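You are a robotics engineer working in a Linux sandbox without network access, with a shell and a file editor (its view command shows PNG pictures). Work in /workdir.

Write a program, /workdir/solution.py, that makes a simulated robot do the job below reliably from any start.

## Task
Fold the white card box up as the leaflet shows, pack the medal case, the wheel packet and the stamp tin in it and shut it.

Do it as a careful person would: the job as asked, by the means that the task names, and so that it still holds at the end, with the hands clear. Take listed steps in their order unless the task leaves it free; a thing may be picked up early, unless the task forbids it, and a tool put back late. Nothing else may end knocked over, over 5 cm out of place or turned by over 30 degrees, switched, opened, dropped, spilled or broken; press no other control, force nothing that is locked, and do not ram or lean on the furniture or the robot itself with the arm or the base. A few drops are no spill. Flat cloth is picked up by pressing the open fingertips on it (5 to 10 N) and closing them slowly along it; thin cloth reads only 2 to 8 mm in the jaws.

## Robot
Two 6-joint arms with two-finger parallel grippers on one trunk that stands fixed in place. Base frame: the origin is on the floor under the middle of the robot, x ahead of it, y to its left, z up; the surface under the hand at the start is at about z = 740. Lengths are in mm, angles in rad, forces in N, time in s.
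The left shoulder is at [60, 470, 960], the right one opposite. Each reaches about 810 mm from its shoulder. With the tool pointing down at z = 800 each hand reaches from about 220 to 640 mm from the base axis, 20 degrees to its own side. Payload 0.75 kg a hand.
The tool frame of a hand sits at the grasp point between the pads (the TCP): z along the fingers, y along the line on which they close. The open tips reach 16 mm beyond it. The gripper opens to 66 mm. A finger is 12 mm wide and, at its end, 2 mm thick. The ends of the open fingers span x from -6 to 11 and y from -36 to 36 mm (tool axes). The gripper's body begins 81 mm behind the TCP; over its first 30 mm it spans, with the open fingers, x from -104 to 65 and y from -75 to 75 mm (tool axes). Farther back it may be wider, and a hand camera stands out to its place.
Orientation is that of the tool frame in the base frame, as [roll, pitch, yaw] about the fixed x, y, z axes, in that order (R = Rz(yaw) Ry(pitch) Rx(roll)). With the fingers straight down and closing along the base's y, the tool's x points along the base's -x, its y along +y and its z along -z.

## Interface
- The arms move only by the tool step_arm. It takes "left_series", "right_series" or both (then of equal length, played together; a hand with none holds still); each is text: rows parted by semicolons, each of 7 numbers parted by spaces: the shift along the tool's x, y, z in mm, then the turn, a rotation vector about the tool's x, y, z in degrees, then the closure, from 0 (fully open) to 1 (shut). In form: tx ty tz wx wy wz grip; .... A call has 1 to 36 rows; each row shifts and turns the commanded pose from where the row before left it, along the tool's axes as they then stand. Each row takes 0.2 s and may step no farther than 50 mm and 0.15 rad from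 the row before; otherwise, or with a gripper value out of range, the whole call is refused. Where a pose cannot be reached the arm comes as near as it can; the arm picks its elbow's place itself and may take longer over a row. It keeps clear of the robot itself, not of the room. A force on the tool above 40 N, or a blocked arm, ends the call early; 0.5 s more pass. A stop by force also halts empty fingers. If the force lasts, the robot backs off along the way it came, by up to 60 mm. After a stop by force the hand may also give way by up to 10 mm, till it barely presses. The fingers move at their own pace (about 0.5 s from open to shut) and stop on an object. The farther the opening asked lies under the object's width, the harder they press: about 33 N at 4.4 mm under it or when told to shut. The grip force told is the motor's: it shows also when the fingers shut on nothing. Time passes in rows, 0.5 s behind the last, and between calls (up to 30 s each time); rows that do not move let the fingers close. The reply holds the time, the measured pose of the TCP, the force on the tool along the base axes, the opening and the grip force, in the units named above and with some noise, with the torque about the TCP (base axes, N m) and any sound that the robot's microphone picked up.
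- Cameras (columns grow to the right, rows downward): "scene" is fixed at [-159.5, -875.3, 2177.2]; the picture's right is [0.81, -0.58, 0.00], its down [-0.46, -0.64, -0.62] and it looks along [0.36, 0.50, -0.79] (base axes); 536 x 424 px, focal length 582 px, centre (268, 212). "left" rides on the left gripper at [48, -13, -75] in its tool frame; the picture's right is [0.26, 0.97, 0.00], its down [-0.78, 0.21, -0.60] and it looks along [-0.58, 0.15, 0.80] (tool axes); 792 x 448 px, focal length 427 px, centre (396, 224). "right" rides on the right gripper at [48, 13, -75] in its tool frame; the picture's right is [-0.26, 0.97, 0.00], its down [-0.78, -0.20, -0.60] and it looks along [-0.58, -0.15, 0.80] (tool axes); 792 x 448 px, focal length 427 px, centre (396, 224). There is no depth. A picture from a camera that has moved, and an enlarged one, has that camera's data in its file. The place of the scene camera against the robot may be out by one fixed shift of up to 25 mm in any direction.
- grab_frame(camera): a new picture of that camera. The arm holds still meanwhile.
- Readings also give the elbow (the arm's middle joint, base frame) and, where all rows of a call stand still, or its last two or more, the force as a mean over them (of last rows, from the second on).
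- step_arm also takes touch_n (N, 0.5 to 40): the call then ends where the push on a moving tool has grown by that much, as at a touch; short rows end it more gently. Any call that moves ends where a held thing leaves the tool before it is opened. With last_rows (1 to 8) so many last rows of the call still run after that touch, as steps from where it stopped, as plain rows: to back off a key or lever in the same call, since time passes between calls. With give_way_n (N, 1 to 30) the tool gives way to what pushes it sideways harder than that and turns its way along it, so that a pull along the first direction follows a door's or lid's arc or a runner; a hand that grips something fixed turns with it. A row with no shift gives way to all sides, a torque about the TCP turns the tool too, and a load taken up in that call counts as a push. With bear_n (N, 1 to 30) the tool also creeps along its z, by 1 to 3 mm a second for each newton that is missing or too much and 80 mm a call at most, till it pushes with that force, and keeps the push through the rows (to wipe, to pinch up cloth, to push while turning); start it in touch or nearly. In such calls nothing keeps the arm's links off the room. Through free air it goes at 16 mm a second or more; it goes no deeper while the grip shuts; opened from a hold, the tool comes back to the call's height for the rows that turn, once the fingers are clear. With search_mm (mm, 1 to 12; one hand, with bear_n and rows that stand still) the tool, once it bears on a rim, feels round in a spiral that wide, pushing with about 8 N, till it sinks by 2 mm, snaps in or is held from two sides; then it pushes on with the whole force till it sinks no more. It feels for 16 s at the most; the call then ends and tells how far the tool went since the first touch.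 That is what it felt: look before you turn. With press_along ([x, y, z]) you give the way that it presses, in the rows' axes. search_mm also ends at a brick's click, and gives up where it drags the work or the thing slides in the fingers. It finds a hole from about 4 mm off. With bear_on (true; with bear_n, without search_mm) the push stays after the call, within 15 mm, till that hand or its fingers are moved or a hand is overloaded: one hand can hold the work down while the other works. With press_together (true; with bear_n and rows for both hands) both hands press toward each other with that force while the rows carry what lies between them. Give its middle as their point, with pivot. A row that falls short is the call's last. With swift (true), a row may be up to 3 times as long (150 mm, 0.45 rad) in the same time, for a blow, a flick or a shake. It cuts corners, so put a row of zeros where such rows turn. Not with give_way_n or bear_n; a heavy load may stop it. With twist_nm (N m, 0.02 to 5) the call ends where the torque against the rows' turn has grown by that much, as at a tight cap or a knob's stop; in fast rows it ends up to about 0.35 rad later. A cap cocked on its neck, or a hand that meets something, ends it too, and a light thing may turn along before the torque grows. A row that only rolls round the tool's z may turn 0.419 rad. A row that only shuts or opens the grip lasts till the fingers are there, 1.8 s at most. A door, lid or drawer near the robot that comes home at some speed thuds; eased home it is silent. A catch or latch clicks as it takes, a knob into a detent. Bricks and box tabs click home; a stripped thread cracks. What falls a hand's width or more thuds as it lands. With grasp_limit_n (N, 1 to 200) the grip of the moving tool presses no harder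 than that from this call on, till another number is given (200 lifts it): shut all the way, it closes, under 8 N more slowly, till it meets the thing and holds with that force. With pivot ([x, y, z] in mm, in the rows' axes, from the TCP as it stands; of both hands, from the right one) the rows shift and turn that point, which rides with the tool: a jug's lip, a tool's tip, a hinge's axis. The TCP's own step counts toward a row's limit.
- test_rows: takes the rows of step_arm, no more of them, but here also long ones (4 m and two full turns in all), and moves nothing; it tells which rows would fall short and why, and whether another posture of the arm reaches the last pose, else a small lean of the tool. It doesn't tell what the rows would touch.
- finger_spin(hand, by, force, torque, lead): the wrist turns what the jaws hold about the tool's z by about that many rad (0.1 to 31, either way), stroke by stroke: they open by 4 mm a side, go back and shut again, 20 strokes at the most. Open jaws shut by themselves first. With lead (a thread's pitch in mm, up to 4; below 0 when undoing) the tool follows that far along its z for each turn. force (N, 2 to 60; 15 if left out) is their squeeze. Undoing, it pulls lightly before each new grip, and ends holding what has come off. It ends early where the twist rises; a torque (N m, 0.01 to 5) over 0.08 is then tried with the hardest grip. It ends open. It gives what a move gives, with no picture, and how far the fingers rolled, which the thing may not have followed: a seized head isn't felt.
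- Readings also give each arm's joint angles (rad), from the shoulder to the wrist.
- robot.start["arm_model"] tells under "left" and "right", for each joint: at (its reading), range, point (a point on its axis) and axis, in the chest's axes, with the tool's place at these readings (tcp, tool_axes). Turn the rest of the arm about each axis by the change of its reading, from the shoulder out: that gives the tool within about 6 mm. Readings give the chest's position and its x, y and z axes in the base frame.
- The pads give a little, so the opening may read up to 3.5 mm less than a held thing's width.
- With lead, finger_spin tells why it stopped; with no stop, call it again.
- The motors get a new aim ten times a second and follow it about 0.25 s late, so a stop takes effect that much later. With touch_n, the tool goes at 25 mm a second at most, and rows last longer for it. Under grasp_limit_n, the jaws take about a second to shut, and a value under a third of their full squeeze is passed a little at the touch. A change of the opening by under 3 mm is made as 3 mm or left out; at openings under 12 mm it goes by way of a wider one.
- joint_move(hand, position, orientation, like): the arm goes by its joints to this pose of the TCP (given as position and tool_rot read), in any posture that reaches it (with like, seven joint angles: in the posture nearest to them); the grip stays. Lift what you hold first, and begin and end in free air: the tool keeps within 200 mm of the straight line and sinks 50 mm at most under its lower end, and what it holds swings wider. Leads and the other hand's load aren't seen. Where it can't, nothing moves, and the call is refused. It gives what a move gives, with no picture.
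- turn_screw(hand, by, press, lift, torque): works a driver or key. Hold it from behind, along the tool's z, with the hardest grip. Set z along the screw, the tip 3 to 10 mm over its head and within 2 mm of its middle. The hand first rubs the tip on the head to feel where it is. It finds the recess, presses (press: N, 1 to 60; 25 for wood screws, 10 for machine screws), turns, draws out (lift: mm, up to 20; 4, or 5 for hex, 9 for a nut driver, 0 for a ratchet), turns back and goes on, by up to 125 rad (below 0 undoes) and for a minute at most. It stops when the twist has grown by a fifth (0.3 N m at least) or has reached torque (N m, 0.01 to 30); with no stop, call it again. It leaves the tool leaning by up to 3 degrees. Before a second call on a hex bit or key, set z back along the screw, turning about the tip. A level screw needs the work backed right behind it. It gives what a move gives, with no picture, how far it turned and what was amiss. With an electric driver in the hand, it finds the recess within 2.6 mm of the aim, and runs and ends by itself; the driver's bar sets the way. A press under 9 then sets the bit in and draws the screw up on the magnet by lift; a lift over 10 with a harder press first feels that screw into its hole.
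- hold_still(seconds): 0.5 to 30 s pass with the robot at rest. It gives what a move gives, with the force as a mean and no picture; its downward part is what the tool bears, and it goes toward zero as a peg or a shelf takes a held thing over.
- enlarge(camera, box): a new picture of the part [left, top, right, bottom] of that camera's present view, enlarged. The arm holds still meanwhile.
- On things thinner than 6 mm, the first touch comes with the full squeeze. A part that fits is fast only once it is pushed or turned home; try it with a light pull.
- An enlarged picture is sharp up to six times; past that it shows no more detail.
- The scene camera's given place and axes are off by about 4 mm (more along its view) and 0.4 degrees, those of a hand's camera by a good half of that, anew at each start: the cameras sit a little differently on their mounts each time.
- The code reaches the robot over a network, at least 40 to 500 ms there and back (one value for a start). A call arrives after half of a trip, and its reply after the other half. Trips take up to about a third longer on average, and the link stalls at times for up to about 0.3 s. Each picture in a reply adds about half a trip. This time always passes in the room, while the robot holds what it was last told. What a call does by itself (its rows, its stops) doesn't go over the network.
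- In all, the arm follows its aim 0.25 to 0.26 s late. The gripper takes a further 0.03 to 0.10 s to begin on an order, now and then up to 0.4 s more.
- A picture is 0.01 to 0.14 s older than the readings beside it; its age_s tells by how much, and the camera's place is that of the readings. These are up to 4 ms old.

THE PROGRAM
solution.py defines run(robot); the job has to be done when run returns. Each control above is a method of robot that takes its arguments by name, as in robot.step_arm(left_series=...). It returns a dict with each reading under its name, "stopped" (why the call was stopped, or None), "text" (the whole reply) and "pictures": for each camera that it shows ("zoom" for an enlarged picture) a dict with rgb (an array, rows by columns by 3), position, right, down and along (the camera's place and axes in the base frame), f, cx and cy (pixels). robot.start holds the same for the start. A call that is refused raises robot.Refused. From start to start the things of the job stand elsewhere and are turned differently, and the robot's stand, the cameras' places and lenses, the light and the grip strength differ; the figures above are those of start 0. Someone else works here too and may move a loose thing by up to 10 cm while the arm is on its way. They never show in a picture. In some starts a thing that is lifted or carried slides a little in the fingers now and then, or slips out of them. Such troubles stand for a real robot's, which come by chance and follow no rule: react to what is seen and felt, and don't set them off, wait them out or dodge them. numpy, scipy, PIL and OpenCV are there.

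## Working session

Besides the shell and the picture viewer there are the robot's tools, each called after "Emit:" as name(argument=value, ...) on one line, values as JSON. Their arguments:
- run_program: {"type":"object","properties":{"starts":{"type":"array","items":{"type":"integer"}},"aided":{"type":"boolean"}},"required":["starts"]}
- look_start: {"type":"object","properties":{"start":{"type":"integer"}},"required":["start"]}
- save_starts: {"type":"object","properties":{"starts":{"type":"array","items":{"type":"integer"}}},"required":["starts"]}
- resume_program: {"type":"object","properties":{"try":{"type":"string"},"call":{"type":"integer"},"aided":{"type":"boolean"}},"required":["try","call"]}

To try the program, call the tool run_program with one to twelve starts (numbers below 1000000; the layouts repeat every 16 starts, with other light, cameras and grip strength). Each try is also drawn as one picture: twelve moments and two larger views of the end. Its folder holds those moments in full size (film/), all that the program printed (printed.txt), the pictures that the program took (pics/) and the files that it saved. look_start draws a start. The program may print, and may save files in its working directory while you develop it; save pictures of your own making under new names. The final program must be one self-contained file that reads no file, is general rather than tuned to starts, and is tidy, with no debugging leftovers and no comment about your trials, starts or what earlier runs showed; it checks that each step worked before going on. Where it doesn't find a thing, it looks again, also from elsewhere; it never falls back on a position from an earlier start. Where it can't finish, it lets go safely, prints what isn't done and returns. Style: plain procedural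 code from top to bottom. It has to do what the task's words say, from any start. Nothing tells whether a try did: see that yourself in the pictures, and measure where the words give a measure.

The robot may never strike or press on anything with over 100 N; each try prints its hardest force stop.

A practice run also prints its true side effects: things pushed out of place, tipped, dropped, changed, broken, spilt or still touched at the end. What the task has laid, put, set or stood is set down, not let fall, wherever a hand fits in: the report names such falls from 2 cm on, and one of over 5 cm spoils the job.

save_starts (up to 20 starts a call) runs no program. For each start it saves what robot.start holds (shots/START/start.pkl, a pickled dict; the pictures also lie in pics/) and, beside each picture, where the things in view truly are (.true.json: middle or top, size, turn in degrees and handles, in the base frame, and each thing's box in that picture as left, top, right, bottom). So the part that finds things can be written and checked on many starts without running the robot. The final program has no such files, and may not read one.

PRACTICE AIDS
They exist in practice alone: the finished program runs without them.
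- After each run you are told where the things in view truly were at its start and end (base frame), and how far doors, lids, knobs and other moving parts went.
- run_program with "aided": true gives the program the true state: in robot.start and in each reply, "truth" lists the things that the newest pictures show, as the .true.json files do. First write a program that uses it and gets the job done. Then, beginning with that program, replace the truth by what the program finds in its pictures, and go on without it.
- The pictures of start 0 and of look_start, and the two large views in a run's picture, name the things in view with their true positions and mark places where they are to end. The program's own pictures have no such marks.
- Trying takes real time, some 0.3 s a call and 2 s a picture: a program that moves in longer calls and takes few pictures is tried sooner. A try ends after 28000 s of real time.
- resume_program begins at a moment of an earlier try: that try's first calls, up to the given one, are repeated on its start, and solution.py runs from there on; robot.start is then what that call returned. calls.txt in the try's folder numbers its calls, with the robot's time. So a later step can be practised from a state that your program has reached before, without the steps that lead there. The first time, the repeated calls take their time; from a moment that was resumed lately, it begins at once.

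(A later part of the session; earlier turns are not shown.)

View /workdir/pics/s.png

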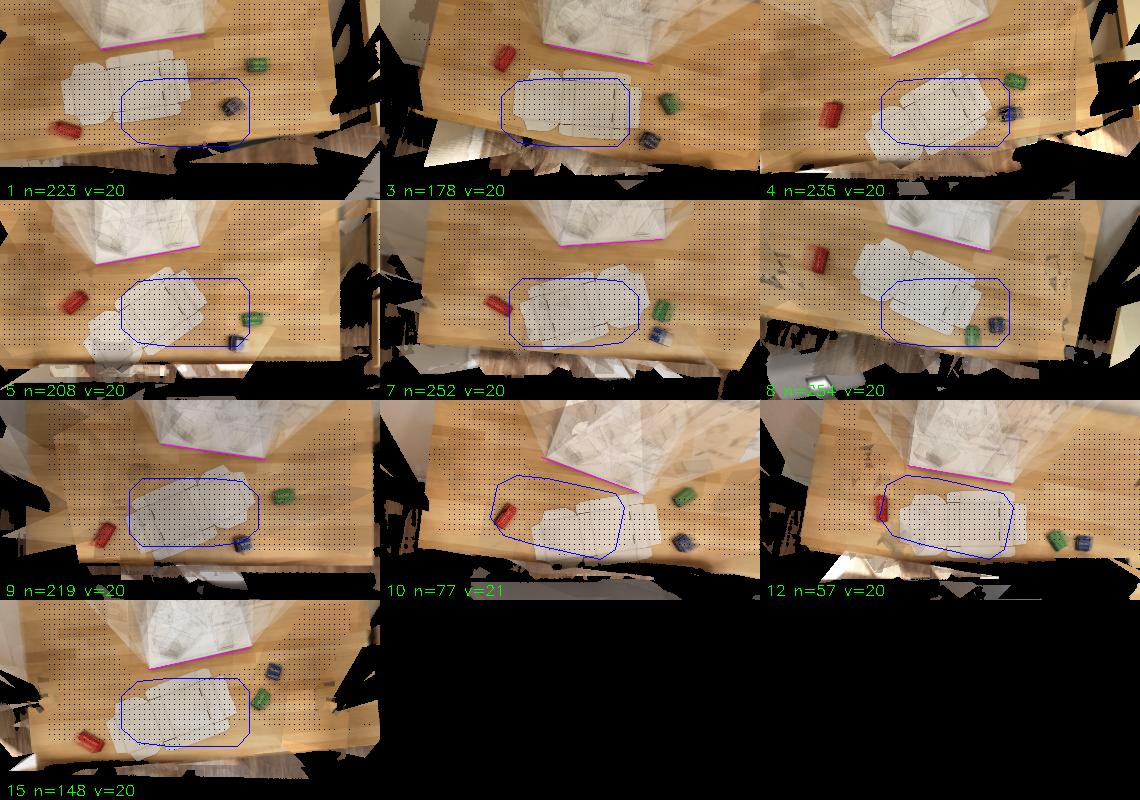

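```bash
cd /workdir/tool; cat > t.py <<'EOF'
from ed import *
# --- shapes carry a berth for each panel
fn('''
def standing(Q, t):
    return (Q[:, 2, 2] < 0.99) | (t[:, 2] > 12 + CARD)
''',after='balls')
fn('''
def card_shape(folds, touched=(), berth=-2.0):
    """The panels' axes and origins in the box frame, and how far the fingers are to keep off each."""
    Q, t = (np.array(each) for each in zip(*panel_frames({**state['folds'], **folds}).values()))
    return Q, t, np.where(standing(Q, t) & ~np.isin(NAMES, touched), berth, -99.0)
''')
sub('''    for Q, t, shunned in shapes:
        gap = gaps((points - origin) @ R, Q, t, PANEL_LOW, PANEL_HIGH) - radii
        lack += [max(8, berth) - gap[:solid].min(), berth - gap[solid:, shunned].min(initial=99)]''',
'''    for Q, t, berths in shapes:
        gap = gaps((points - origin) @ R, Q, t, PANEL_LOW, PANEL_HIGH) - radii
        lack += [max(8, berth) - gap[:solid].min(), np.max(berths - gap[solid:])]''')
sub("shapes, other, rng = [card_shape({})], body_now","shapes, other, rng = [card_shape({}, (), 14)], body_now")
sub('''    shapes = steps[0][1] + steps[len(steps) // 2][1] + steps[-1][1]
''','''    shapes = [(Q, t, np.where(standing(Q, t), 3.0, -99.0)) for k in (0, len(steps) // 2, -1) for Q, t, _ in steps[k][1]]
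''')
sub("for opening in (56.0, 16.0)]","for opening in (56.0, 30.0, 8.0)]")
sub("0.1 * (56 - opening)","0.08 * (56 - opening)")
sub('''lambda each: [(hold_pose(each), shapes), (hold_pose(each, 70), steps[0][1])], swept)''','''lambda each: [(hold_pose(each), shapes), (hold_pose(each, 60), shapes[:1])], swept)''')
sub("[(0, 40), (0, 55)]))[2]","[(0, 20), (0, 40), (0, 60), (0, 108)]))[2]")
# --- pinches
sub('''def pinch_pose(grip, folds, push=NO_PUSH):''','''def pinch_pose(grip, folds, push=NO_PUSH):''')
fn('''
def lined_up(grip, folds, opening, farther=0.0):
    """The open hand before the edge that it is to pinch."""
    return backed(pinch_pose(grip, folds), (80 if grip[0] == 'top' else 50) + farther, opening)
''',after='pinch_pose')
sub('''        return [(backed(pinch_pose(grip, course[0]), 50, opening), shaped[0][1])] \\
''','''        return [(pose, shaped[0][1]) for pose in (lined_up(grip, course[0], opening),
                                                  backed(pinch_pose(grip, course[0]), 0, opening))] \\
''')
sub('''    travel(hand, raised(backed(pose, 70, opening), 25))
    move(hand, backed(pose, 50, opening))
''','''    travel(hand, raised(lined_up(grip, {}, opening, 20), 25))
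    move(hand, lined_up(grip, {}, opening))
''')
sub("move(hand, backed(pose, 70, opening), loose=True)","move(hand, backed(pose, 75, opening), loose=True)")
sub("side, top = 'side' + sign, 148","side, top = 'side' + sign, 155")
fn('''
def crease_front(attempt):
    """Pinch the inner wall so deep that its own crease stays flat, and crease the top and the foot of the front wall."""
    choices = [(0.2 * abs(turn), (0, -131), 90 + turn) for turn in range(-30, 31, 15)]
    rolled, lifted = {'front': 6, 'top': 122}, {'front': 66, 'top': 62}
    course = [rocked(13), {'tilt': 0, 'lid': 20, 'front': 8, 'top': 50, 'inner': 0}, rolled, lifted]

    def plan():
        first = plan_pinch(state['front hand'], 'top', choices, course[:1], 60, LID_SPOTS)
        second = plan_pinch(state['front hand'], 'top', choices, course, 60)
        third = plan_pinch(state['front hand'], 'top', [(0, *second[2][1:3])] if second[2] else [],
                           [rolled, lifted], 0, [(0, 108), (0, 60)])
        return max(first[0], second[0], third[0]), *second[1:3], first[3], third[3]

    hand, grip, lid_hold, back_hold = arrange(plan)
    rock(lid_hold)
    pinch(hand, grip, 60)
    tilt = state['folds']['tilt']
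    unpress()
    state['folds']['tilt'] = tilt
    lead(hand, grip, course[1:2])
    press(state['lid hand'], back_hold)
    lead(hand, grip, [rolled], lambda folds: -3 * UP)
    wait(25)
    move_both(braced(-3 * Y))
    lead(hand, grip, [lifted], lambda folds: 6 * Y)
    wait(20)
    lead(hand, grip, [{'front': 36, 'top': 66}])
    move_both(braced(NO_PUSH))
    release(hand)
    unpress()
''')
sub('''    if not can_carry():
        return crease_lid(attempt)
    name, top, lid = 'wing' + sign''','''    if state['folds']['lid'] + state['folds']['back'] < 15:
        return crease_lid(attempt)
    name, top, lid = 'wing' + sign''')
sub('''name, choices, course, 60, BASE_SPOTS))
    press(other_hand(hand), hold)
    pinch(hand, grip, 60)''','''name, choices, course, 40, BASE_SPOTS))
    press(other_hand(hand), hold)
    pinch(hand, grip, 40)''')
sub("(16 if state['folds']['flap'] > 35 else 34)","(16 if state['folds']['flap'] > 35 else 28)")
# --- goods
sub('''        if np.linalg.norm(pose_aimed(hand)[0] - grasp_pose(seen, grip, 66, 36)[0]) < 25 and abs(turn) < 0.25:
''','''        if np.linalg.norm((seen - place)[:2]) < 25 and abs(turn) < 0.25:
''')
sub("((place, 66, 0), (place, 66, 80), (option[1], size[1], 80), (option[1], size[1] + 6, 0))]",
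    "((place, 66, 0), (place, 66, 80), *((option[1], size[1] + 6, height) for height in (120, 60, 0)))]")
sub("for height in range(16, 200, 8):","for height in range(16, 260, 8):")
sub('''    for pose, _ in steps:
        q = inverse(''','''    if not steps:
        return np.inf, None
    for pose, _ in steps:
        q = inverse(''')
# --- nudge
sub('''    def steps(option):
        return [(pose(option, part, height), []) for part in (0, 1) for height in (3, 80)]

    _, hand, option, _ = cheapest(plan_pair(each, options, steps, ()) for each in HANDS)
''','''    def steps(hand, option):
        if digs_in(hand, pose(option, 0, 0), box_frame(state['box'])[0] @ option[0][1]):
            return []
        return [(pose(option, part, height), []) for part in (0, 1) for height in (3, 80)]

    _, hand, option, _ = cheapest(plan_pair(each, options, lambda option: steps(each, option), ()) for each in HANDS)
''')
sub("for tilt in (-5, 10, 25) for bank in (0, 25, -25)\n               for turn in np.radians([0, 90, 180, 270])]","for tilt in (-35, -20, -5, 10) for bank in (0, 25, -25)\n               for turn in np.radians([90, 270])]")
sub("push * (part / 2 * way - UP))","push * (0.7 * way - UP))")
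sub("pose(option, 0, 0, 5), pose(option, 1, 0, 5)","pose(option, 0, 0, 4), pose(option, 1, 0, 4)")
fn('''
def digs_in(hand, pose, way):
    """Whether the table's friction would bend the arm downward, were its finger tips to slide along way."""
    q = inverse(hand, *pose[:2])
    if q is None:
        return True
    give = compliance(hand, q)[2]
    return give @ way > 0.55 * give[2]
''',after='shoved')
fn('''
def compliance(hand, q):
    """How far (mm) the finger tips give for each newton."""
    rates = tip_rates(hand, q)
    return rates.T @ (rates / STIFFNESS[:, None])
''',after='tip_rates')
sub('''        rates = tip_rates(hand, state['aim'][hand])
        lag = tips''','''        lag = tips''')
sub("np.linalg.solve(rates.T @ (rates / STIFFNESS[:, None]), lag)","np.linalg.solve(compliance(hand, state['aim'][hand]), lag)")
EOF
python3 t.py; ./mk.py cheat=True; cat > dr.sh <<'EOF'
#!/bin/bash
cd /workdir/tool
printf '%s\n' "$@" | xargs -P2 -I{} sh -c 'OMP_NUM_THREADS=1 timeout 280 python3 dry.py {} > /tmp/d_{}.txt 2>&1'
for s in "$@"; do grep -vE '^ +(~|File|try:|raise)' /tmp/d_$s.txt | sed -E 's/ unseen.*//; s/, [0-9]+ plans [0-9]+s//; s/^(#[0-9]+) [a-z_ ]+ t=[0-9]+/\1/; s/[a-zT+-]+=-?[0-9]+/&/g; s/ (s[+-]|[fb]e[+-]|w[+-]|fl|[lTftib])=-?[0-9]+//g; s/  >//g; /^leaflet/d' | tr -d '\n' | sed -E 's/ +/ /g; s/pack the [a-z ]+t=[0-9]+//g'; echo; done
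EOF
chmod +x dr.sh; ./dr.sh 1 3 4 5 7 8 9 10 12 15
```

```text
=== layout 1#1 (wheel packet->[320. 540.]) (medal case->[ 560. -400.])#2 lift the lid off the table x=511 y=30 yaw=13 x=403 y=-27 [c4 from inf]#3 x=410 y=-50 yaw=0#4 [c6]#5 [c7]#6 yaw=12 [c6 from 24]#7 [c9]#8 [c19 from 13]#9 [c15 from 14]#12 [c11]#13 [c3]#14 [c4]#15 y=-15 yaw=0 [c5 from inf]#16 [c1]#17 x=385 y=-85 [c7 from inf]#18 (stamp tin->[ 460. -340.]) x=460 y=-50 yaw=12 [c8 from 37]#19 x=410 y=20 yaw=-12 [c8 from inf]#20 y=-50 yaw=0#21 (wheel packet->[410. -9.])#22 pack the stamp tin (stamp tin->[377. -69.])#23 pack the medal case (medal case->[453. -69.]) #24 end real 35calls 449 pics 73
=== layout 3#1 (stamp tin->[ 440. -440.]) (medal case->[ 300. -440.])#2 lift the lid off the table [c2] x=440 y=-100 yaw=-5#3 x=410 y=-50 yaw=0#4 [c6]#5 [c7]#6 yaw=12 [c6 from 24]#7 [c9]#8 [c19 from 13]#9 [c15 from 14]#12 [c11]#13 [c3]#14 [c4]#15 y=-15 yaw=0 [c5 from inf]#16 [c1]#17 x=385 y=-85 [c7 from inf]#18 x=410 [c31 from 37]#19 y=20 yaw=-12 [c8 from inf]#20 y=-50 yaw=0#21 (wheel packet->[410. -9.])#22 pack the stamp tin (stamp tin->[377. -69.])#23 pack the medal case (medal case->[453. -69.]) #24 end real 43calls 418 pics 66
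=== layout 4#1 (stamp tin->[ 560. -400.]) (medal case->[ 400. -440.])#2 lift the lid off the table x=439 y=-73 yaw=18 [c3 from inf]#3 x=410 y=-50 yaw=0#4 [c6]#5 [c7]#6 yaw=12 [c6 from 24]#7 [c9]#8 [c19 from 13]#9 [c15 from 14]#12 [c11]#13 [c3]#14 [c4]#15 y=-15 yaw=0 [c5 from inf]#16 [c1]#17 x=385 y=-85 [c7 from inf]#18 x=460 y=-50 yaw=12 [c8 from 37]#19 x=410 y=20 yaw=-12 [c8 from inf]#20 y=-50 yaw=0#21 (wheel packet->[410. -9.])#22 pack the stamp tin (stamp tin->[377. -69.])#23 pack the medal case (medal case->[453. -69.]) #24 end real 35calls 427 pics 68
=== layout 5#1 (stamp tin->[ 380. -440.]) (medal case->[ 500. -440.])#2 lift the lid off the table x=460 yaw=19 x=470 y=-70 yaw=13 [c5 from inf]#3 x=410 y=-50 yaw=0#4 [c6]#5 [c7]#6 yaw=12 [c6 from 24]#7 [c9]#8 [c19 from 13]#9 [c15 from 14]#12 [c11]#13 [c3]#14 [c4]#15 y=-15 yaw=0 [c5 from inf]#16 [c1]#17 x=385 y=-85 [c7 from inf]#18 x=460 y=-50 yaw=12 [c8 from 37]#19 x=410 y=20 yaw=-12 [c8 from inf]#20 y=-50 yaw=0#21 (wheel packet->[410. -9.])#22 pack the stamp tin (stamp tin->[377. -69.])#23 pack the medal case (medal case->[453. -69.]) #24 end real 35calls 437 pics 70
=== layout 7#1 (wheel packet->[440. 440.])#2 lift the lid off the table [c9] x=416 y=3 yaw=-165#3 x=410 y=50 yaw=-180#4 [c7]#5 [c6]#6 [c6]#7 x=435 yaw=168 [c7 from 33]#8 [c11 from 13]#9 [c38 from 15]#12 x=410 y=85 yaw=-180 [c4 from 24]#13 [c3]#14 [c10]#15 [c5]#16 [c1]#17 [c11]#18 x=385 [c8 from inf]#19 x=410 y=-20 yaw=-168 [c8 from inf]#20 y=50 yaw=-180#21 (wheel packet->[410. 9.])#22 pack the stamp tin (stamp tin->[443. 69.])Trying to pack the stamp tin: the stamp tin is out of reach. (stamp tin->[443. 69.])Trying to pack the stamp tin: the stamp tin is out of reach. (stamp tin->[443. 69.])Trying to pack the stamp tin: the stamp tin is out of reach. (stamp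 tin->[443. 69.])Trying to pack the stamp tin: the stamp tin is out of reach. <run_path>.Failure: could not pack the stamp tinend real 24calls 360 pics 59
=== layout 8#1 (stamp tin->[ 360. -440.]) (medal case->[ 480. -440.])#2 lift the lid off the table x=463 y=-62 yaw=-10 [c5 from inf]#3 x=410 y=-50 yaw=0#4 [c6]#5 [c7]#6 yaw=12 [c6 from 24]#7 [c9]#8 [c19 from 13]#9 [c15 from 14]#12 [c11]#13 [c3]#14 [c4]#15 y=-15 yaw=0 [c5 from inf]#16 [c1]#17 x=385 y=-85 [c7 from inf]#18 x=460 y=-50 yaw=12 [c8 from 37]#19 x=410 y=20 yaw=-12 [c8 from inf]#20 y=-50 yaw=0#21 (wheel packet->[410. -9.])#22 pack the stamp tin (stamp tin->[377. -69.])#23 pack the medal case (medal case->[453. -69.]) #24 end real 35calls 429 pics 68
=== layout 9#1 (wheel packet->[360. 440.]) (medal case->[ 260. -320.])#2 lift the lid off the table [c11] x=386 y=57 yaw=-157#3 x=410 y=50 yaw=-180#4 [c7]#5 [c6]#6 [c6]#7 x=435 yaw=168 [c7 from 33]#8 [c11 from 13]#9 [c38 from 15]#12 x=410 y=85 yaw=-180 [c4 from 24]#13 [c3]#14 [c10]#15 [c5]#16 [c1]#17 [c11]#18 x=385 [c8 from inf]#19 x=410 y=-20 yaw=-168 [c8 from inf]#20 y=50 yaw=-180#21 (wheel packet->[410. 9.])#22 pack the stamp tin (stamp tin->[443. 69.])Trying to pack the stamp tin: the stamp tin is out of reach. (stamp tin->[443. 69.])Trying to pack the stamp tin: the stamp tin is out of reach. (stamp tin->[443. 69.])Trying to pack the stamp tin: the stamp tin is out of reach. (stamp tin->[443. 69.])Trying to pack the stamp tin: the stamp tin is out of reach. <run_path>.Failure: could not pack the stamp tinend real 24calls 373 pics 62
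=== layout 10#1 (wheel packet->[320. 380.])#2 lift the lid off the table [c3] x=336 y=-175 yaw=9#3 x=385 y=-15 yaw=-12#4 [c8]#5 (wheel packet->[340. 440.]) x=360 y=20 yaw=12 [c6 from inf]#6 [c32 from 28]Trying to fold the ears in: the flap is out of reach. [c25 from 28]Trying to fold the ears in: the flap is out of reach. x=385 yaw=-24 [c10 from 27]#7 x=360 y=-15 yaw=0 [c6 from 30]#8 x=335 y=-50 yaw=12 [c24 from 23]#9 x=385 y=55 yaw=0 [c15 from inf]#12 x=360 y=-50 yaw=-12 [c5 from inf]#13 [cinf from inf]Trying to lock the front wall: the hands cannot get at the card. [cinf from inf]Trying to lock the front wall: the hands cannot get at the card. #14 y=-15 yaw=0 [c5 from 15]#15 x=385 yaw=-12 [c5 from 28]#16 [c1]#17 x=335 y=-85 yaw=0 [c4 from inf]#18 yaw=-24 [cinf from 64]#19 x=385 y=20 yaw=-12 [c6 from 31]#20 (wheel packet->[394. 60.])#21 pack the stamp tin (stamp tin->[349. 8.])#22 pack the medal case (medal case->[423. -8.]) #23 end real 134calls 450 pics 82
=== layout 12#1 (wheel packet->[420. 360.])#2 lift the lid off the table [c3] x=360 y=-123#3 x=385 y=-50 yaw=-12#4 [c7]#5 (stamp tin->[ 400. -540.]) y=-155 yaw=0 [c7 from inf]#6 x=335 y=-85 yaw=12 [c7 from 19]#7 [c9]#8 [c20 from 13]#9 (wheel packet->[420. 460.]) x=385 y=55 yaw=0 [c15 from inf]#12 x=360 y=-50 [c3 from inf]#13 [c4]#14 [c5]#15 x=385 yaw=-12 [c5 from 29]#16 [c1]#17 x=360 y=-85 yaw=0 [c4 from inf]#18 x=385 y=-50 yaw=-12 [cinf from 36]#19 y=20 [c6 from 20]#20 y=-50#21 (wheel packet->[394. -10.])#22 pack the stamp tin (stamp tin->[349. -62.])#23 pack the medal case (medal case->[423. -78.]) #24 end real 68calls 459 pics 75
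=== layout 15#1 (stamp tin->[ 460. -440.]) (medal case->[ 580. -400.])#2 lift the lid off the table x=430 y=-59 yaw=14 [c3 from 45]#3 x=410 y=-50 yaw=0#4 [c6]#5 [c7]#6 yaw=12 [c6 from 24]#7 [c9]#8 [c13 from 13]#9 [c13 from 14]#12 [c11]#13 [c3]#14 [c4]#15 y=-15 yaw=0 [c5 from inf]#16 [c1]#17 x=385 y=-85 [c7 from inf]#18 x=460 y=-50 yaw=12 [c8 from 37]#19 x=385 y=20 yaw=-12 [c6 from inf]#20 x=410 y=-50 yaw=0#21 (wheel packet->[410. -9.])#22 pack the stamp tin (stamp tin->[377. -69.])#23 pack the medal case (medal case->[453. -69.]) #24 end real 32calls 427 pics 68
```

```bash
cd /workdir/tool; cat > t.py <<'EOF'
from ed import *
sub('''    poses = [front_pad(min(start, 80) - 10, 40, 0), tuck_pose(-25, 26), astride(-79, 17, -14, 30)]
    hold = arrange(lambda: plan_pair(hand, [(0, poses)], lambda each: [(pose, shapes) for pose in each],
                                     [(0, 20), (0, 40), (0, 60), (0, 108)]))[2]
''','''
    def steps(_):
        return [(pose, shapes) for pose in (front_pad(min(start, 80) - 10, 40, 0), tuck_pose(-25, 26),
                                            astride(-79, 17, -14, 30))]

    hold = arrange(lambda: plan_pair(hand, [(0, 'astride')], steps, [(0, 20), (0, 40), (0, 60), (0, 108)]))[2]
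''')
fn('''
def slot(name):
    R, origin = box_frame(state['box'])
    return np.append(origin + R @ vec(state['way'] * SLOTS[name][0], SLOTS[name][1], CARD), state['box'][2])
''',after='packed')
fn('pack')
fn('''
def plan_packing():
    """The cost of the hardest of the three moves."""
    before, cost = dict(state['goods']), 0.0
    for name in GOODS:
        cost = max(cost, plan_good(name, slot(name))[0]) if cost < np.inf else cost
        state['goods'][name] = slot(name)
    state['goods'] = before
    return (cost,)
''',after='slot')
sub('''    if np.abs(state['box'] - work_places()[0])[:2].max() > 40:
        shift_box(work_places()[0])
''','')
sub('''    for name in GOODS:
        insist('pack the ' + name, lambda k: pack(name),''','''    arrange(plan_packing)
    for name in GOODS:
        insist('pack the ' + name, lambda k: move_good(name, slot(name)),''')
EOF
python3 t.py; python3 - <<'EOF'
s=open('/workdir/tool/dbg.py').read()
s=s.replace("def p(): r=plan(); costs.append(r[0]); return r","def p():\n        r=plan(); costs.append(r[0])\n        if sys._getframe(1).f_code.co_name=='arrange': real.append(r[0])\n        return r\n    real=[]")
s=s.replace("%(costs[-1],' from","%(real[-1],' from").replace("import pickle, base64, time, zlib","import pickle, base64, time, zlib, sys")
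open('/workdir/tool/dbg.py','w').write(s)
EOF
./mk.py cheat=True; cat > t2.py <<'EOF'
from diag import *
import time
for s in (9,1):
    state.update(pickle.load(open('/workdir/runs/076_start%d/state_21.pkl'%s,'rb'))); state['folds'].update(front=90,top=90,inner=90); state['folds'].update({'side+':90,'side-':90})
    print(state['goods'])
    for b in work_places()[:90:5]:
        state['box']=b; before=dict(state['goods']); c=[]; t=time.time()
        for n in GOODS: p=plan_good(n,slot(n)); c.append('%.0f%s%s'%(p[0],p[1][0],p[2] and p[2][0][1])); state['goods'][n]=slot(n)
        state['goods']=before; print((b*[1,1,57.3]).round(),c,end=' ;')
    print()
EOF
python3 t2.py
```

```text
{'stamp tin': array([ 467.61, -373.59,  740.  ,    1.75]), 'medal case': array([ 258.94, -321.02,  740.  ,   -0.01]), 'wheel packet': array([316.97, 336.61, 740.  ,   2.58])}
[ 410.   50. -180.] ['11l-20', '20r-30', 'inflNone'] ;[ 385.   85. -180.] ['0l0', 'inflNone', 'inflNone'] ;[ 410.   50. -168.] ['7l-10', '11r-30', 'inflNone'] ;[410.  15. 168.] ['11l10', '18r30', 'inflNone'] ;[ 435.   50. -168.] ['13l-10', '13r-30', 'inflNone'] ;[385.  85. 168.] ['0l0', 'inflNone', 'inflNone'] ;[ 435.   85. -168.] ['3l-10', '24r40', 'inflNone'] ;[410. -20. 168.] ['inflNone', '8r10', '39r-10'] ;[ 410.  -55. -180.] ['inflNone', '2r0', '22r0'] ;[385. 120. 168.] ['0l0', 'inflNone', 'inflNone'] ;[ 435.  120. -168.] ['0l0', 'inflNone', 'inflNone'] ;[ 435.  -55. -180.] ['inflNone', '4r0', '39r-10'] ;[ 360.  -20. -180.] ['20l-20', '2r0', '19r0'] ;[410. -55. 168.] ['inflNone', '2r0', '23r0'] ;[ 360.   15. -168.] ['8l-10', '4r10', '39r-10'] ;[410.  15. 156.] ['11l10', 'inflNone', 'inflNone'] ;[435. 155. 168.] ['0l0', 'inflNone', 'inflNone'] ;[435.  50. 156.] ['11l10', 'inflNone', 'inflNone'] ;
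{'wheel packet': array([317.58, 540.32, 740.  ,   0.01]), 'medal case': array([ 555.98, -400.82,  740.  ,    1.48]), 'stamp tin': array([ 443.65, -441.  ,  740.  ,    0.01])}
[410. -50.   0.] ['8l-10', '2r0', '11r10'] ;[385. -85.   0.] ['18l-20', '2r0', '9r0'] ;[410. -50.  12.] ['9l-10', '2r0', '11r10'] ;[410. -15. -12.] ['7l0', '2r0', '14r20'] ;[435. -50.  12.] ['19l-10', '2r0', '14r20'] ;[385. -85. -12.] ['22l20', '2r0', '9r0'] ;[435. -85.  12.] ['inflNone', '2r0', '11r10'] ;[410.  20. -12.] ['0l0', '7r10', '22r20'] ;[410.  55.   0.] ['0l0', '10r-30', '28r40'] ;[ 385. -120.  -12.] ['inflNone', '2r0', '9r0'] ;[ 435. -120.   12.] ['inflNone', '2r0', '9r0'] ;[ 435. -155.    0.] ['inflNone', '2r0', '9r0'] ;[460. -50.  12.] ['29l-20', '2r0', '14r20'] ;[ 410. -155.  -12.] ['inflNone', '2r0', '9r0'] ;[360. -85.  12.] ['13l-10', '2r0', '9r0'] ;[460. -15. -12.] ['13l10', '7r-20', '21r30'] ;[410. -85.  24.] ['inflNone', '2r0', '11r0'] ;[385.  55. -12.] ['0l0', '14r-10', '30r30'] ;
```

```bash
cd /workdir/runs; awk '/^#18 /,/^#19 /' 076_start8/log.txt | cut -c1-150 | sed -n '12,60p' | grep -v '251\]';  awk '/^#19 /,/^#20 /' 076_start8/log.txt | cut -c1-150 | sed -n '12,60p' | grep -v '251\]'
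```

```text
 [c6 from 38, 26 plans 44s]
    1683 l[30 163 116] e[0 1 0] 55.8 | dx=0
    1685 l[30 163 51] e[-1 0 0] 55.8 |
    1690 l[30 163 9] e[2 -1 -2] 55.9 | l=5 w+=85 T=5
    1697 r[-109 195 98] e[3 1 0] 0.0 |
    1700 r[-109 195 38] e[2 1 1] 0.0 |
    1706 r[-55 195 14] e[-21 11 1] 0.0 | w-=119
    1738 r[-97 195 108] e[3 -1 0] 0.0 | w-=73
    1742 l[30 163 119] e[2 0 0] 55.8 | l=10 T=0
  > w+=85 w-=73 unseen be+
 [c6]
    1758 l[30 163 116] e[0 -1 -1] 55.8 |
    1761 l[30 163 51] e[0 -1 0] 55.8 |
    1766 l[30 163 9] e[2 -1 -1] 55.9 | l=5 T=5 dy=0
    1773 r[-105 195 103] e[1 -1 -1] 0.0 |
    1775 r[-105 195 43] e[0 -1 -1] 0.0 |
    1781 r[-54 195 13] e[-4 1 -1] 0.0 | w-=165
    1814 r[-96 195 109] e[1 -1 1] 0.0 | w-=100
    1818 l[30 163 119] e[2 0 -1] 55.8 | l=10 T=0
  > w-=100 unseen be+
#19 raise the back wall t=1830 
 [c8 from inf, 43 plans 31s]
    1862 r[0 59 116] e[2 -1 2] 55.7 |
    1866 r[0 59 20] e[3 1 3] 55.7 |
    1868 r[0 59 9] e[3 1 1] 55.5 |
    1873 l[-16 304 143] e[-1 -1 -1] 39.8 |
    1875 l[-11 298 99] e[1 2 0] 39.8 |
    1877 l[2 285 53] e[-2 -1 1] 39.8 |
    1878 l[2 285 53] e[0 1 0] 1.8 |
    1890 l[2 101 215] e[0 -1 0] 1.8 | fl=44 b=58 l=28 dx=-1
    1920 l[2 199 180] e[0 1 0] 1.8 | fl=48 b=31 l=26
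    1922 l[2 199 180] e[0 1 0] 29.8 | fl=51 b=28 l=19
    1925 l[-16 182 245] e[-2 0 -1] 29.8 |
    1930 r[0 59 119] e[1 -1 1] 55.7 | dy=1
  > b=27 l=19 fl=51 unseen be+
 [c10]
    1942 r[0 59 116] e[2 -2 1] 55.7 |
    1946 r[0 59 20] e[2 0 1] 55.7 |
    1949 r[0 59 9] e[-1 2 1] 55.8 |
    1953 l[-16 217 248] e[-1 0 3] 39.8 |
    1955 l[-11 220 204] e[-2 -2 0] 39.8 |
    1957 l[2 227 156] e[-1 1 1] 39.8 |
    1958 l[2 227 156] e[0 0 -1] 1.8 |
    1968 l[2 82 219] e[0 -3 -1] 1.8 | fl=33 b=73
    2000 l[2 192 188] e[0 -1 0] 1.8 | fl=36 b=42
    2002 l[2 192 188] e[0 -1 0] 29.8 | fl=49 b=35
    2004 l[-16 184 255] e[0 1 0] 29.8 |
    2009 r[0 59 119] e[-1 0 2] 55.7 | dx=1
  > b=35 y=22 unseen be+
#20 shift_box t=2018 
```

```bash
cd /workdir/tool; cat > t.py <<'EOF'
from ed import *
fn('''
def push_panel(name, top, targets, spots, force, seconds, giving=lambda angle: {}):
    """Push a panel on to the angle top with shut finger tips and keep it there, while the other hand holds the card.

    giving tells how other folds give way meanwhile."""
    start = state['folds'][name]
    course = [{**giving(angle), name: angle} for angle in np.linspace(start, top, 3)]
    shapes, options = [card_shape(folds, [name, *giving(top)]) for folds in course], []
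    for target in targets:
        for tilt, heading, turn in np.ndindex(3, 12, 8):
            T = axes(lean(15 + 14 * tilt, level(30 * heading)), level(45 * turn))
            places, _, astray = zip(*[poke(folds, name, target, T) for folds in course])
            options.append((0.15 * (max(astray) + astray[-1]) + 0.5 * tilt, (target, T, places)))

    def steps(option):
        return [(at(place, option[1]), [shape]) for place, shape in zip(option[2], shapes)]

    def arc(angle, push=0.0):
        place, inward, _ = poke({**giving(angle), name: angle}, name, target, T)
        return at(place, T, 0.0, push * inward)

    hand, (target, T, _), hold = arrange(lambda: cheapest(plan_pair(each, options, steps, spots) for each in HANDS))
    press(other_hand(hand), hold, 14)
    travel(hand, raised(arc(start - 14), 80))
    move(hand, raised(arc(start - 14), 20))
    trim(hand)
    move(hand, arc(start - 14), *[arc(start + (top - start) * k / 10, force * min(k / 4, 1)) for k in range(11)], step=4)
    wait(seconds)
    free = max(start, sprung(top)) - 22
    move(hand, *[arc(angle) for angle in np.linspace(top, free, 8)], raised(arc(free), 80), step=6)
    state['folds'][name] = max(start + 6, sprung(top))
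    unpress()
''')
fn('''
def press_wing(sign, attempt):
    """Press a wing down on the lid, which sinks to the table under it."""
    lid = state['folds']['lid']
    push_panel('wing' + sign, min(154 + 4 * attempt, 162), [(112 * SIGNS[sign], y) for y in (215, 195, 240)], BASE_SPOTS,
               4 + attempt, 25, lambda angle: {'lid': np.interp(angle, (85, 115), (lid, 0))})
    state['folds']['lid'] = min(lid, 8)
''')
sub("top = min(76 + 6 * attempt, 88)","top = min(82 + 4 * attempt, 88)")
sub("lambda folds: -6 * min(1, folds['back'] / 20)","lambda folds: -9 * min(1, folds['back'] / 20)")
sub("SLOTS = {'wheel packet': (0, 41), 'stamp tin': (-33, -19), 'medal case': (43, -19)}","SLOTS = {'wheel packet': (-22, 31), 'stamp tin': (-31, -26), 'medal case': (43, -23)}")
fn('''
def slot(name):
    """A good's place in the box, which is on the side that it comes from."""
    R, origin = box_frame(state['box'])
    x, y = state['way'] * vec(*SLOTS[name])
    return np.append(origin + R @ vec(x, state['wheel side'] * y + 2, CARD), state['box'][2])
''')
sub('''    state['way'] = np.sign(np.cos(state['box'][2]))
''','''    state['way'], state['wheel side'] = np.sign([np.cos(state['box'][2]), state['goods']['wheel packet'][1]])
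''')
fn('''
def plan_carry(goal):
    """The grip on the flap by which the box can be drawn to the place goal, or None."""
    options = [(0.1 * abs(turn), ('flap', (0, 305), turn - 90, roll)) for turn in range(-45, 46, 15) for roll in (1, -1)]
    return choose(state['lid hand'], options,
                  lambda grip: [(carried(backed(pinch_pose(grip, {}), distance, 40), box), [])
                                for box in places_between(state['box'], goal, 3) for distance in (0, 75)])[1]
''',after='carried')
fn('''
def carry_box(goal):
    """Pinch the flap and draw the box over the table to the place goal."""
    hand, grip = state['lid hand'], plan_carry(goal)
    if grip is None:
        raise Trouble('the flap is out of reach')
    pinch(hand, grip, 40)
    move(hand, *[carried(pinch_pose(grip, {}), box) for box in places_between(state['box'], goal, 7)])
    state['box'] = goal
    release(hand, 40)
''')
sub('''        if cost < bound:
            goal, bound = place, cost
    state['box'] = here
''','''        state['box'] = here
        if cost < bound and (not can_carry() or plan_carry(place)):
            goal, bound = place, cost
''')
EOF
python3 t.py; sed -i "s/F.first=False; return/state['wheel side']=1; F.first=False; return/; s/state\['way'\]=np.sign/state['wheel side']=1; state['way']=np.sign/" dry.py; sed -i "s/state\['robot'\]=robot; state\['reply'\]/state.setdefault('wheel side',1); state['robot']=robot; state['reply']/" dbg.py; ./mk.py cheat=True; sed -i 's/ +\/ \/g; s\/pack/ +\/ \/g; s\/ ?\\([a-z ]+->[^)]*\\)\/*\/g; s\/ (lift the lid off the table|pack the [a-z]+ [a-z]+)\/\/g; s\/pack/' dr.sh; ./dr.sh 3 9 10 12
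```

```text
=== layout 3#1**#2 [c2] x=440 y=-100 yaw=-5#3 x=410 y=-50 yaw=0#4 [c6]#5 [c7]#6 yaw=12 [c6 from 24]#7 [c9]#8 [c13 from 13]#9 [c14 from 14]#12 [c11]#13 [c3]#14 [c4]#15 y=-15 yaw=0 [c5 from inf]#16 [c1]#17 [c4]#18 [c2]#19 x=385 y=55 yaw=-12 [c13 from inf]#20 x=410 y=-50 yaw=0 [c7 from 25]#21*Trying to: the left hand cannot reach [548. 130. 978.].*Trying to: the left hand cannot reach [549. 129. 981.].*Trying to: the left hand cannot reach [551. 129. 981.].*Trying to: the left hand cannot reach [553. 128. 981.]. <run_path>.Failure: could not real 20calls 386 pics 61
=== layout 9#1**#2 [c11] x=386 y=57 yaw=-157#3 x=410 y=50 yaw=-180#4 [c7]#5 [c6]#6 [c6]#7 x=435 yaw=168 [c7 from 33]#8 [c13 from 13]#9 [c15 from 15]#12 x=410 y=85 yaw=-180 [c4 from 24]#13 [c3]#14 [c10]#15 [c5]#16 [c1]#17 [c3]#18 [c3]#19* x=385 y=-55 yaw=-168 [c13 from inf] [c8]#20*#21*#22* #23 end real 23calls 406 pics 63
=== layout 10#1*#2 [c3] x=336 y=-175 yaw=9#3 x=385 y=-15 yaw=-12#4 [c8]#5* x=360 y=20 yaw=12 [c6 from inf]#6 x=385 yaw=-24 [c9 from 28]#7 x=360 y=-15 yaw=0 [c7 from 30]#8 [c20 from 20]#9 [c14 from 14]#12 y=-50 yaw=-12 [c5 from 19]#13 x=385 y=-15 [c5 from inf]#14 x=360 yaw=0 [c5 from 14]#15 x=385 yaw=-12 [c5 from 28]#16 [c1]#17 [c3]#18 [c2]#19 x=360 y=55 [c12 from inf]#20 y=-15 yaw=0 [c7 from 19]#21*#22*#23* #24 end real 53calls 447 pics 72
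=== layout 12#1*#2 [c3] x=360 y=-123#3 x=385 y=-50 yaw=-12#4 [c7]#5* y=-155 yaw=0 [c7 from inf]#6 x=335 y=-85 yaw=12 [c7 from 19]#7 [c9]#8 [c13 from 13]#9* x=385 y=55 yaw=0 [c13 from inf]#12 x=360 y=-50 [c3 from inf]#13 [c4]#14 [c5]#15 x=385 yaw=-12 [c5 from 29]#16 [c1]#17 [c3]#18 [c2]#19 x=360 y=55 [c12 from inf]#20 x=385 y=-50 [c8 from 16]#21*#22*#23* #24 end real 39calls 440 pics 71
```

```bash
cd /workdir/tool; cat > t.py <<'EOF'
from ed import *
fn('''
def carry_good(hand, name, grip, start, end):
    """Carry the grasped good from start to above end, no higher than what lies between asks for."""
    (p0, R0, *_), (p1, R1, *_) = grasp_pose(start, grip, 0), grasp_pose(end, grip, 0)
    turns = np.linspace(inverse(hand, p0, R0, strict=False), inverse(hand, p1, R1, strict=False), 25)
    poses = [(p, forward(hand, q)[1], 0.0, NO_PUSH) for p, q in zip(np.linspace(p0, p1, 25), turns)]
    shapes, size = [card_shape({})], GOODS[name]
    lattice = np.array([[x, y, 0.25] for x in np.linspace(-0.5, 0.5, 7) for y in np.linspace(-0.5, 0.5, 4)])
    held = (start[:3] + lattice * size @ rot_z(start[3]).T - p0) @ R0

    def lack(pose):
        q = inverse(hand, *pose[:2])
        load = np.c_[pose[0] + held @ pose[1].T, np.full(len(held), 9.0)]
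        return 999 if q is None else tightness(np.vstack([load, balls(hand, q, size[1])]), shapes)

    heights = [min(range(16, 260, 10), key=lambda height: lack(raised(pose, height)) + 0.01 * height) for pose in poses]
    way = [raised(pose, max(heights[max(0, k - 1):k + 2])) for k, pose in enumerate(poses)]
    move(hand, way[0], step=6)
    move(hand, *way[1:], step=14)
''')
EOF
python3 t.py; ./mk.py cheat=True; ./dr.sh 0 1 2 3 4 5 6 7 8 11 13 14 15 | sed -E 's/#1\**#2.*#19/ ..#19/'
```

```text
=== layout 0 ..#19 x=385 y=55 yaw=-12 [c13 from inf]#20 x=410 y=-50 yaw=0 [c7 from 25]#21*#22*#23* #24 end real 19calls 400 pics 62
=== layout 1 ..#19 x=385 y=55 yaw=-12 [c13 from inf]#20 x=410 y=-15 yaw=0 [c7 from 25]#21*#22*#23* #24 end real 20calls 417 pics 66
=== layout 2 ..#19* x=385 y=55 yaw=-12 [c13 from inf]#20 x=410 y=-50 yaw=0 [c7 from 25]#21*#22*#23* #24 end real 20calls 413 pics 66
=== layout 3 ..#19 x=385 y=55 yaw=-12 [c13 from inf]#20 x=410 y=-50 yaw=0 [c7 from 25]#21*#22*#23* #24 end real 19calls 400 pics 62
=== layout 4 ..#19 x=385 y=55 yaw=-12 [c13 from inf]#20 x=410 y=-50 yaw=0 [c7 from 25]#21*#22*#23* #24 end real 19calls 408 pics 64
=== layout 5 ..#19 x=385 y=55 yaw=-12 [c13 from inf]#20 x=410 y=-50 yaw=0 [c7 from 25]#21*#22*#23* #24 end real 19calls 418 pics 66
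=== layout 6 ..#19* x=385 y=55 yaw=-12 [c13 from inf]#20 x=410 y=-50 yaw=0 [c7 from 25]#21*#22*#23* #24 end real 20calls 413 pics 66
=== layout 7 ..#19** x=385 y=-55 yaw=-168 [c13 from inf] [c8]#20*#21*#22* #23 end real 23calls 406 pics 63
=== layout 8 ..#19 x=385 y=55 yaw=-12 [c13 from inf]#20 x=410 y=-50 yaw=0 [c7 from 25]#21*#22*#23* #24 end real 20calls 410 pics 64
=== layout 11 ..#19 x=360 y=55 yaw=-12 [c12 from inf]#20 x=410 y=-50 yaw=0 [c7 from 16]#21*#22*#23* #24 end real 19calls 387 pics 60
=== layout 13#1 #2 [c3] x=376 y=-172 yaw=5#3 x=410 y=-50 yaw=0#4 [c6]#5 [c7]#6* yaw=12 [c6 from 24]#7 [c9]#8 [c13 from 13]#9 [c14 from 14]#12 [c11]#13 [c3]#14 [c4]#15 y=-15 yaw=0 [c5 from inf]#16 [c1]#17 [c4]#18 [c2]#19 x=385 y=55 yaw=-12 [c13 from inf]#20 x=410 y=-15 yaw=0 [c7 from 25]#21*#22*#23* #24 end real 19calls 387 pics 60
=== layout 14 ..#19* x=385 y=55 yaw=-12 [c13 from inf]#20 x=410 y=-50 yaw=0 [c7 from 25]#21*#22*#23* #24 end real 20calls 400 pics 63
=== layout 15 ..#19 x=360 y=55 yaw=-12 [c12 from inf]#20 x=410 y=-50 yaw=0 [c7 from 16]#21*#22*#23* #24 end real 19calls 408 pics 64
```

```bash
cd /workdir; ls; ls tool src; wc -l src/*; ls runs | tail -15
```

```text
__pycache__
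dev
pics
runs
shots
solution.py
src
start0
tool
tools_truth.py
src:
a_base.py
b_model.py
c_vision.py
d_room.py
e_plan.py
f_motion.py
g_look.py
h_skills.py
i_job.py

tool:
br.sh
dbg.py
diag.py
dr.sh
dry.py
ed.py
lib.py
mk.py
t.py
t2.py
t3.py
vis.py
  104 src/a_base.py
   92 src/b_model.py
  181 src/c_vision.py
  115 src/d_room.py
  146 src/e_plan.py
  219 src/f_motion.py
  147 src/g_look.py
  448 src/h_skills.py
  388 src/i_job.py
 1840 total
071_start15
072_start0
073_start0
074_start0
075_start0
076_start1
076_start10
076_start12
076_start15
076_start3
076_start4
076_start5
076_start7
076_start8
076_start9
```

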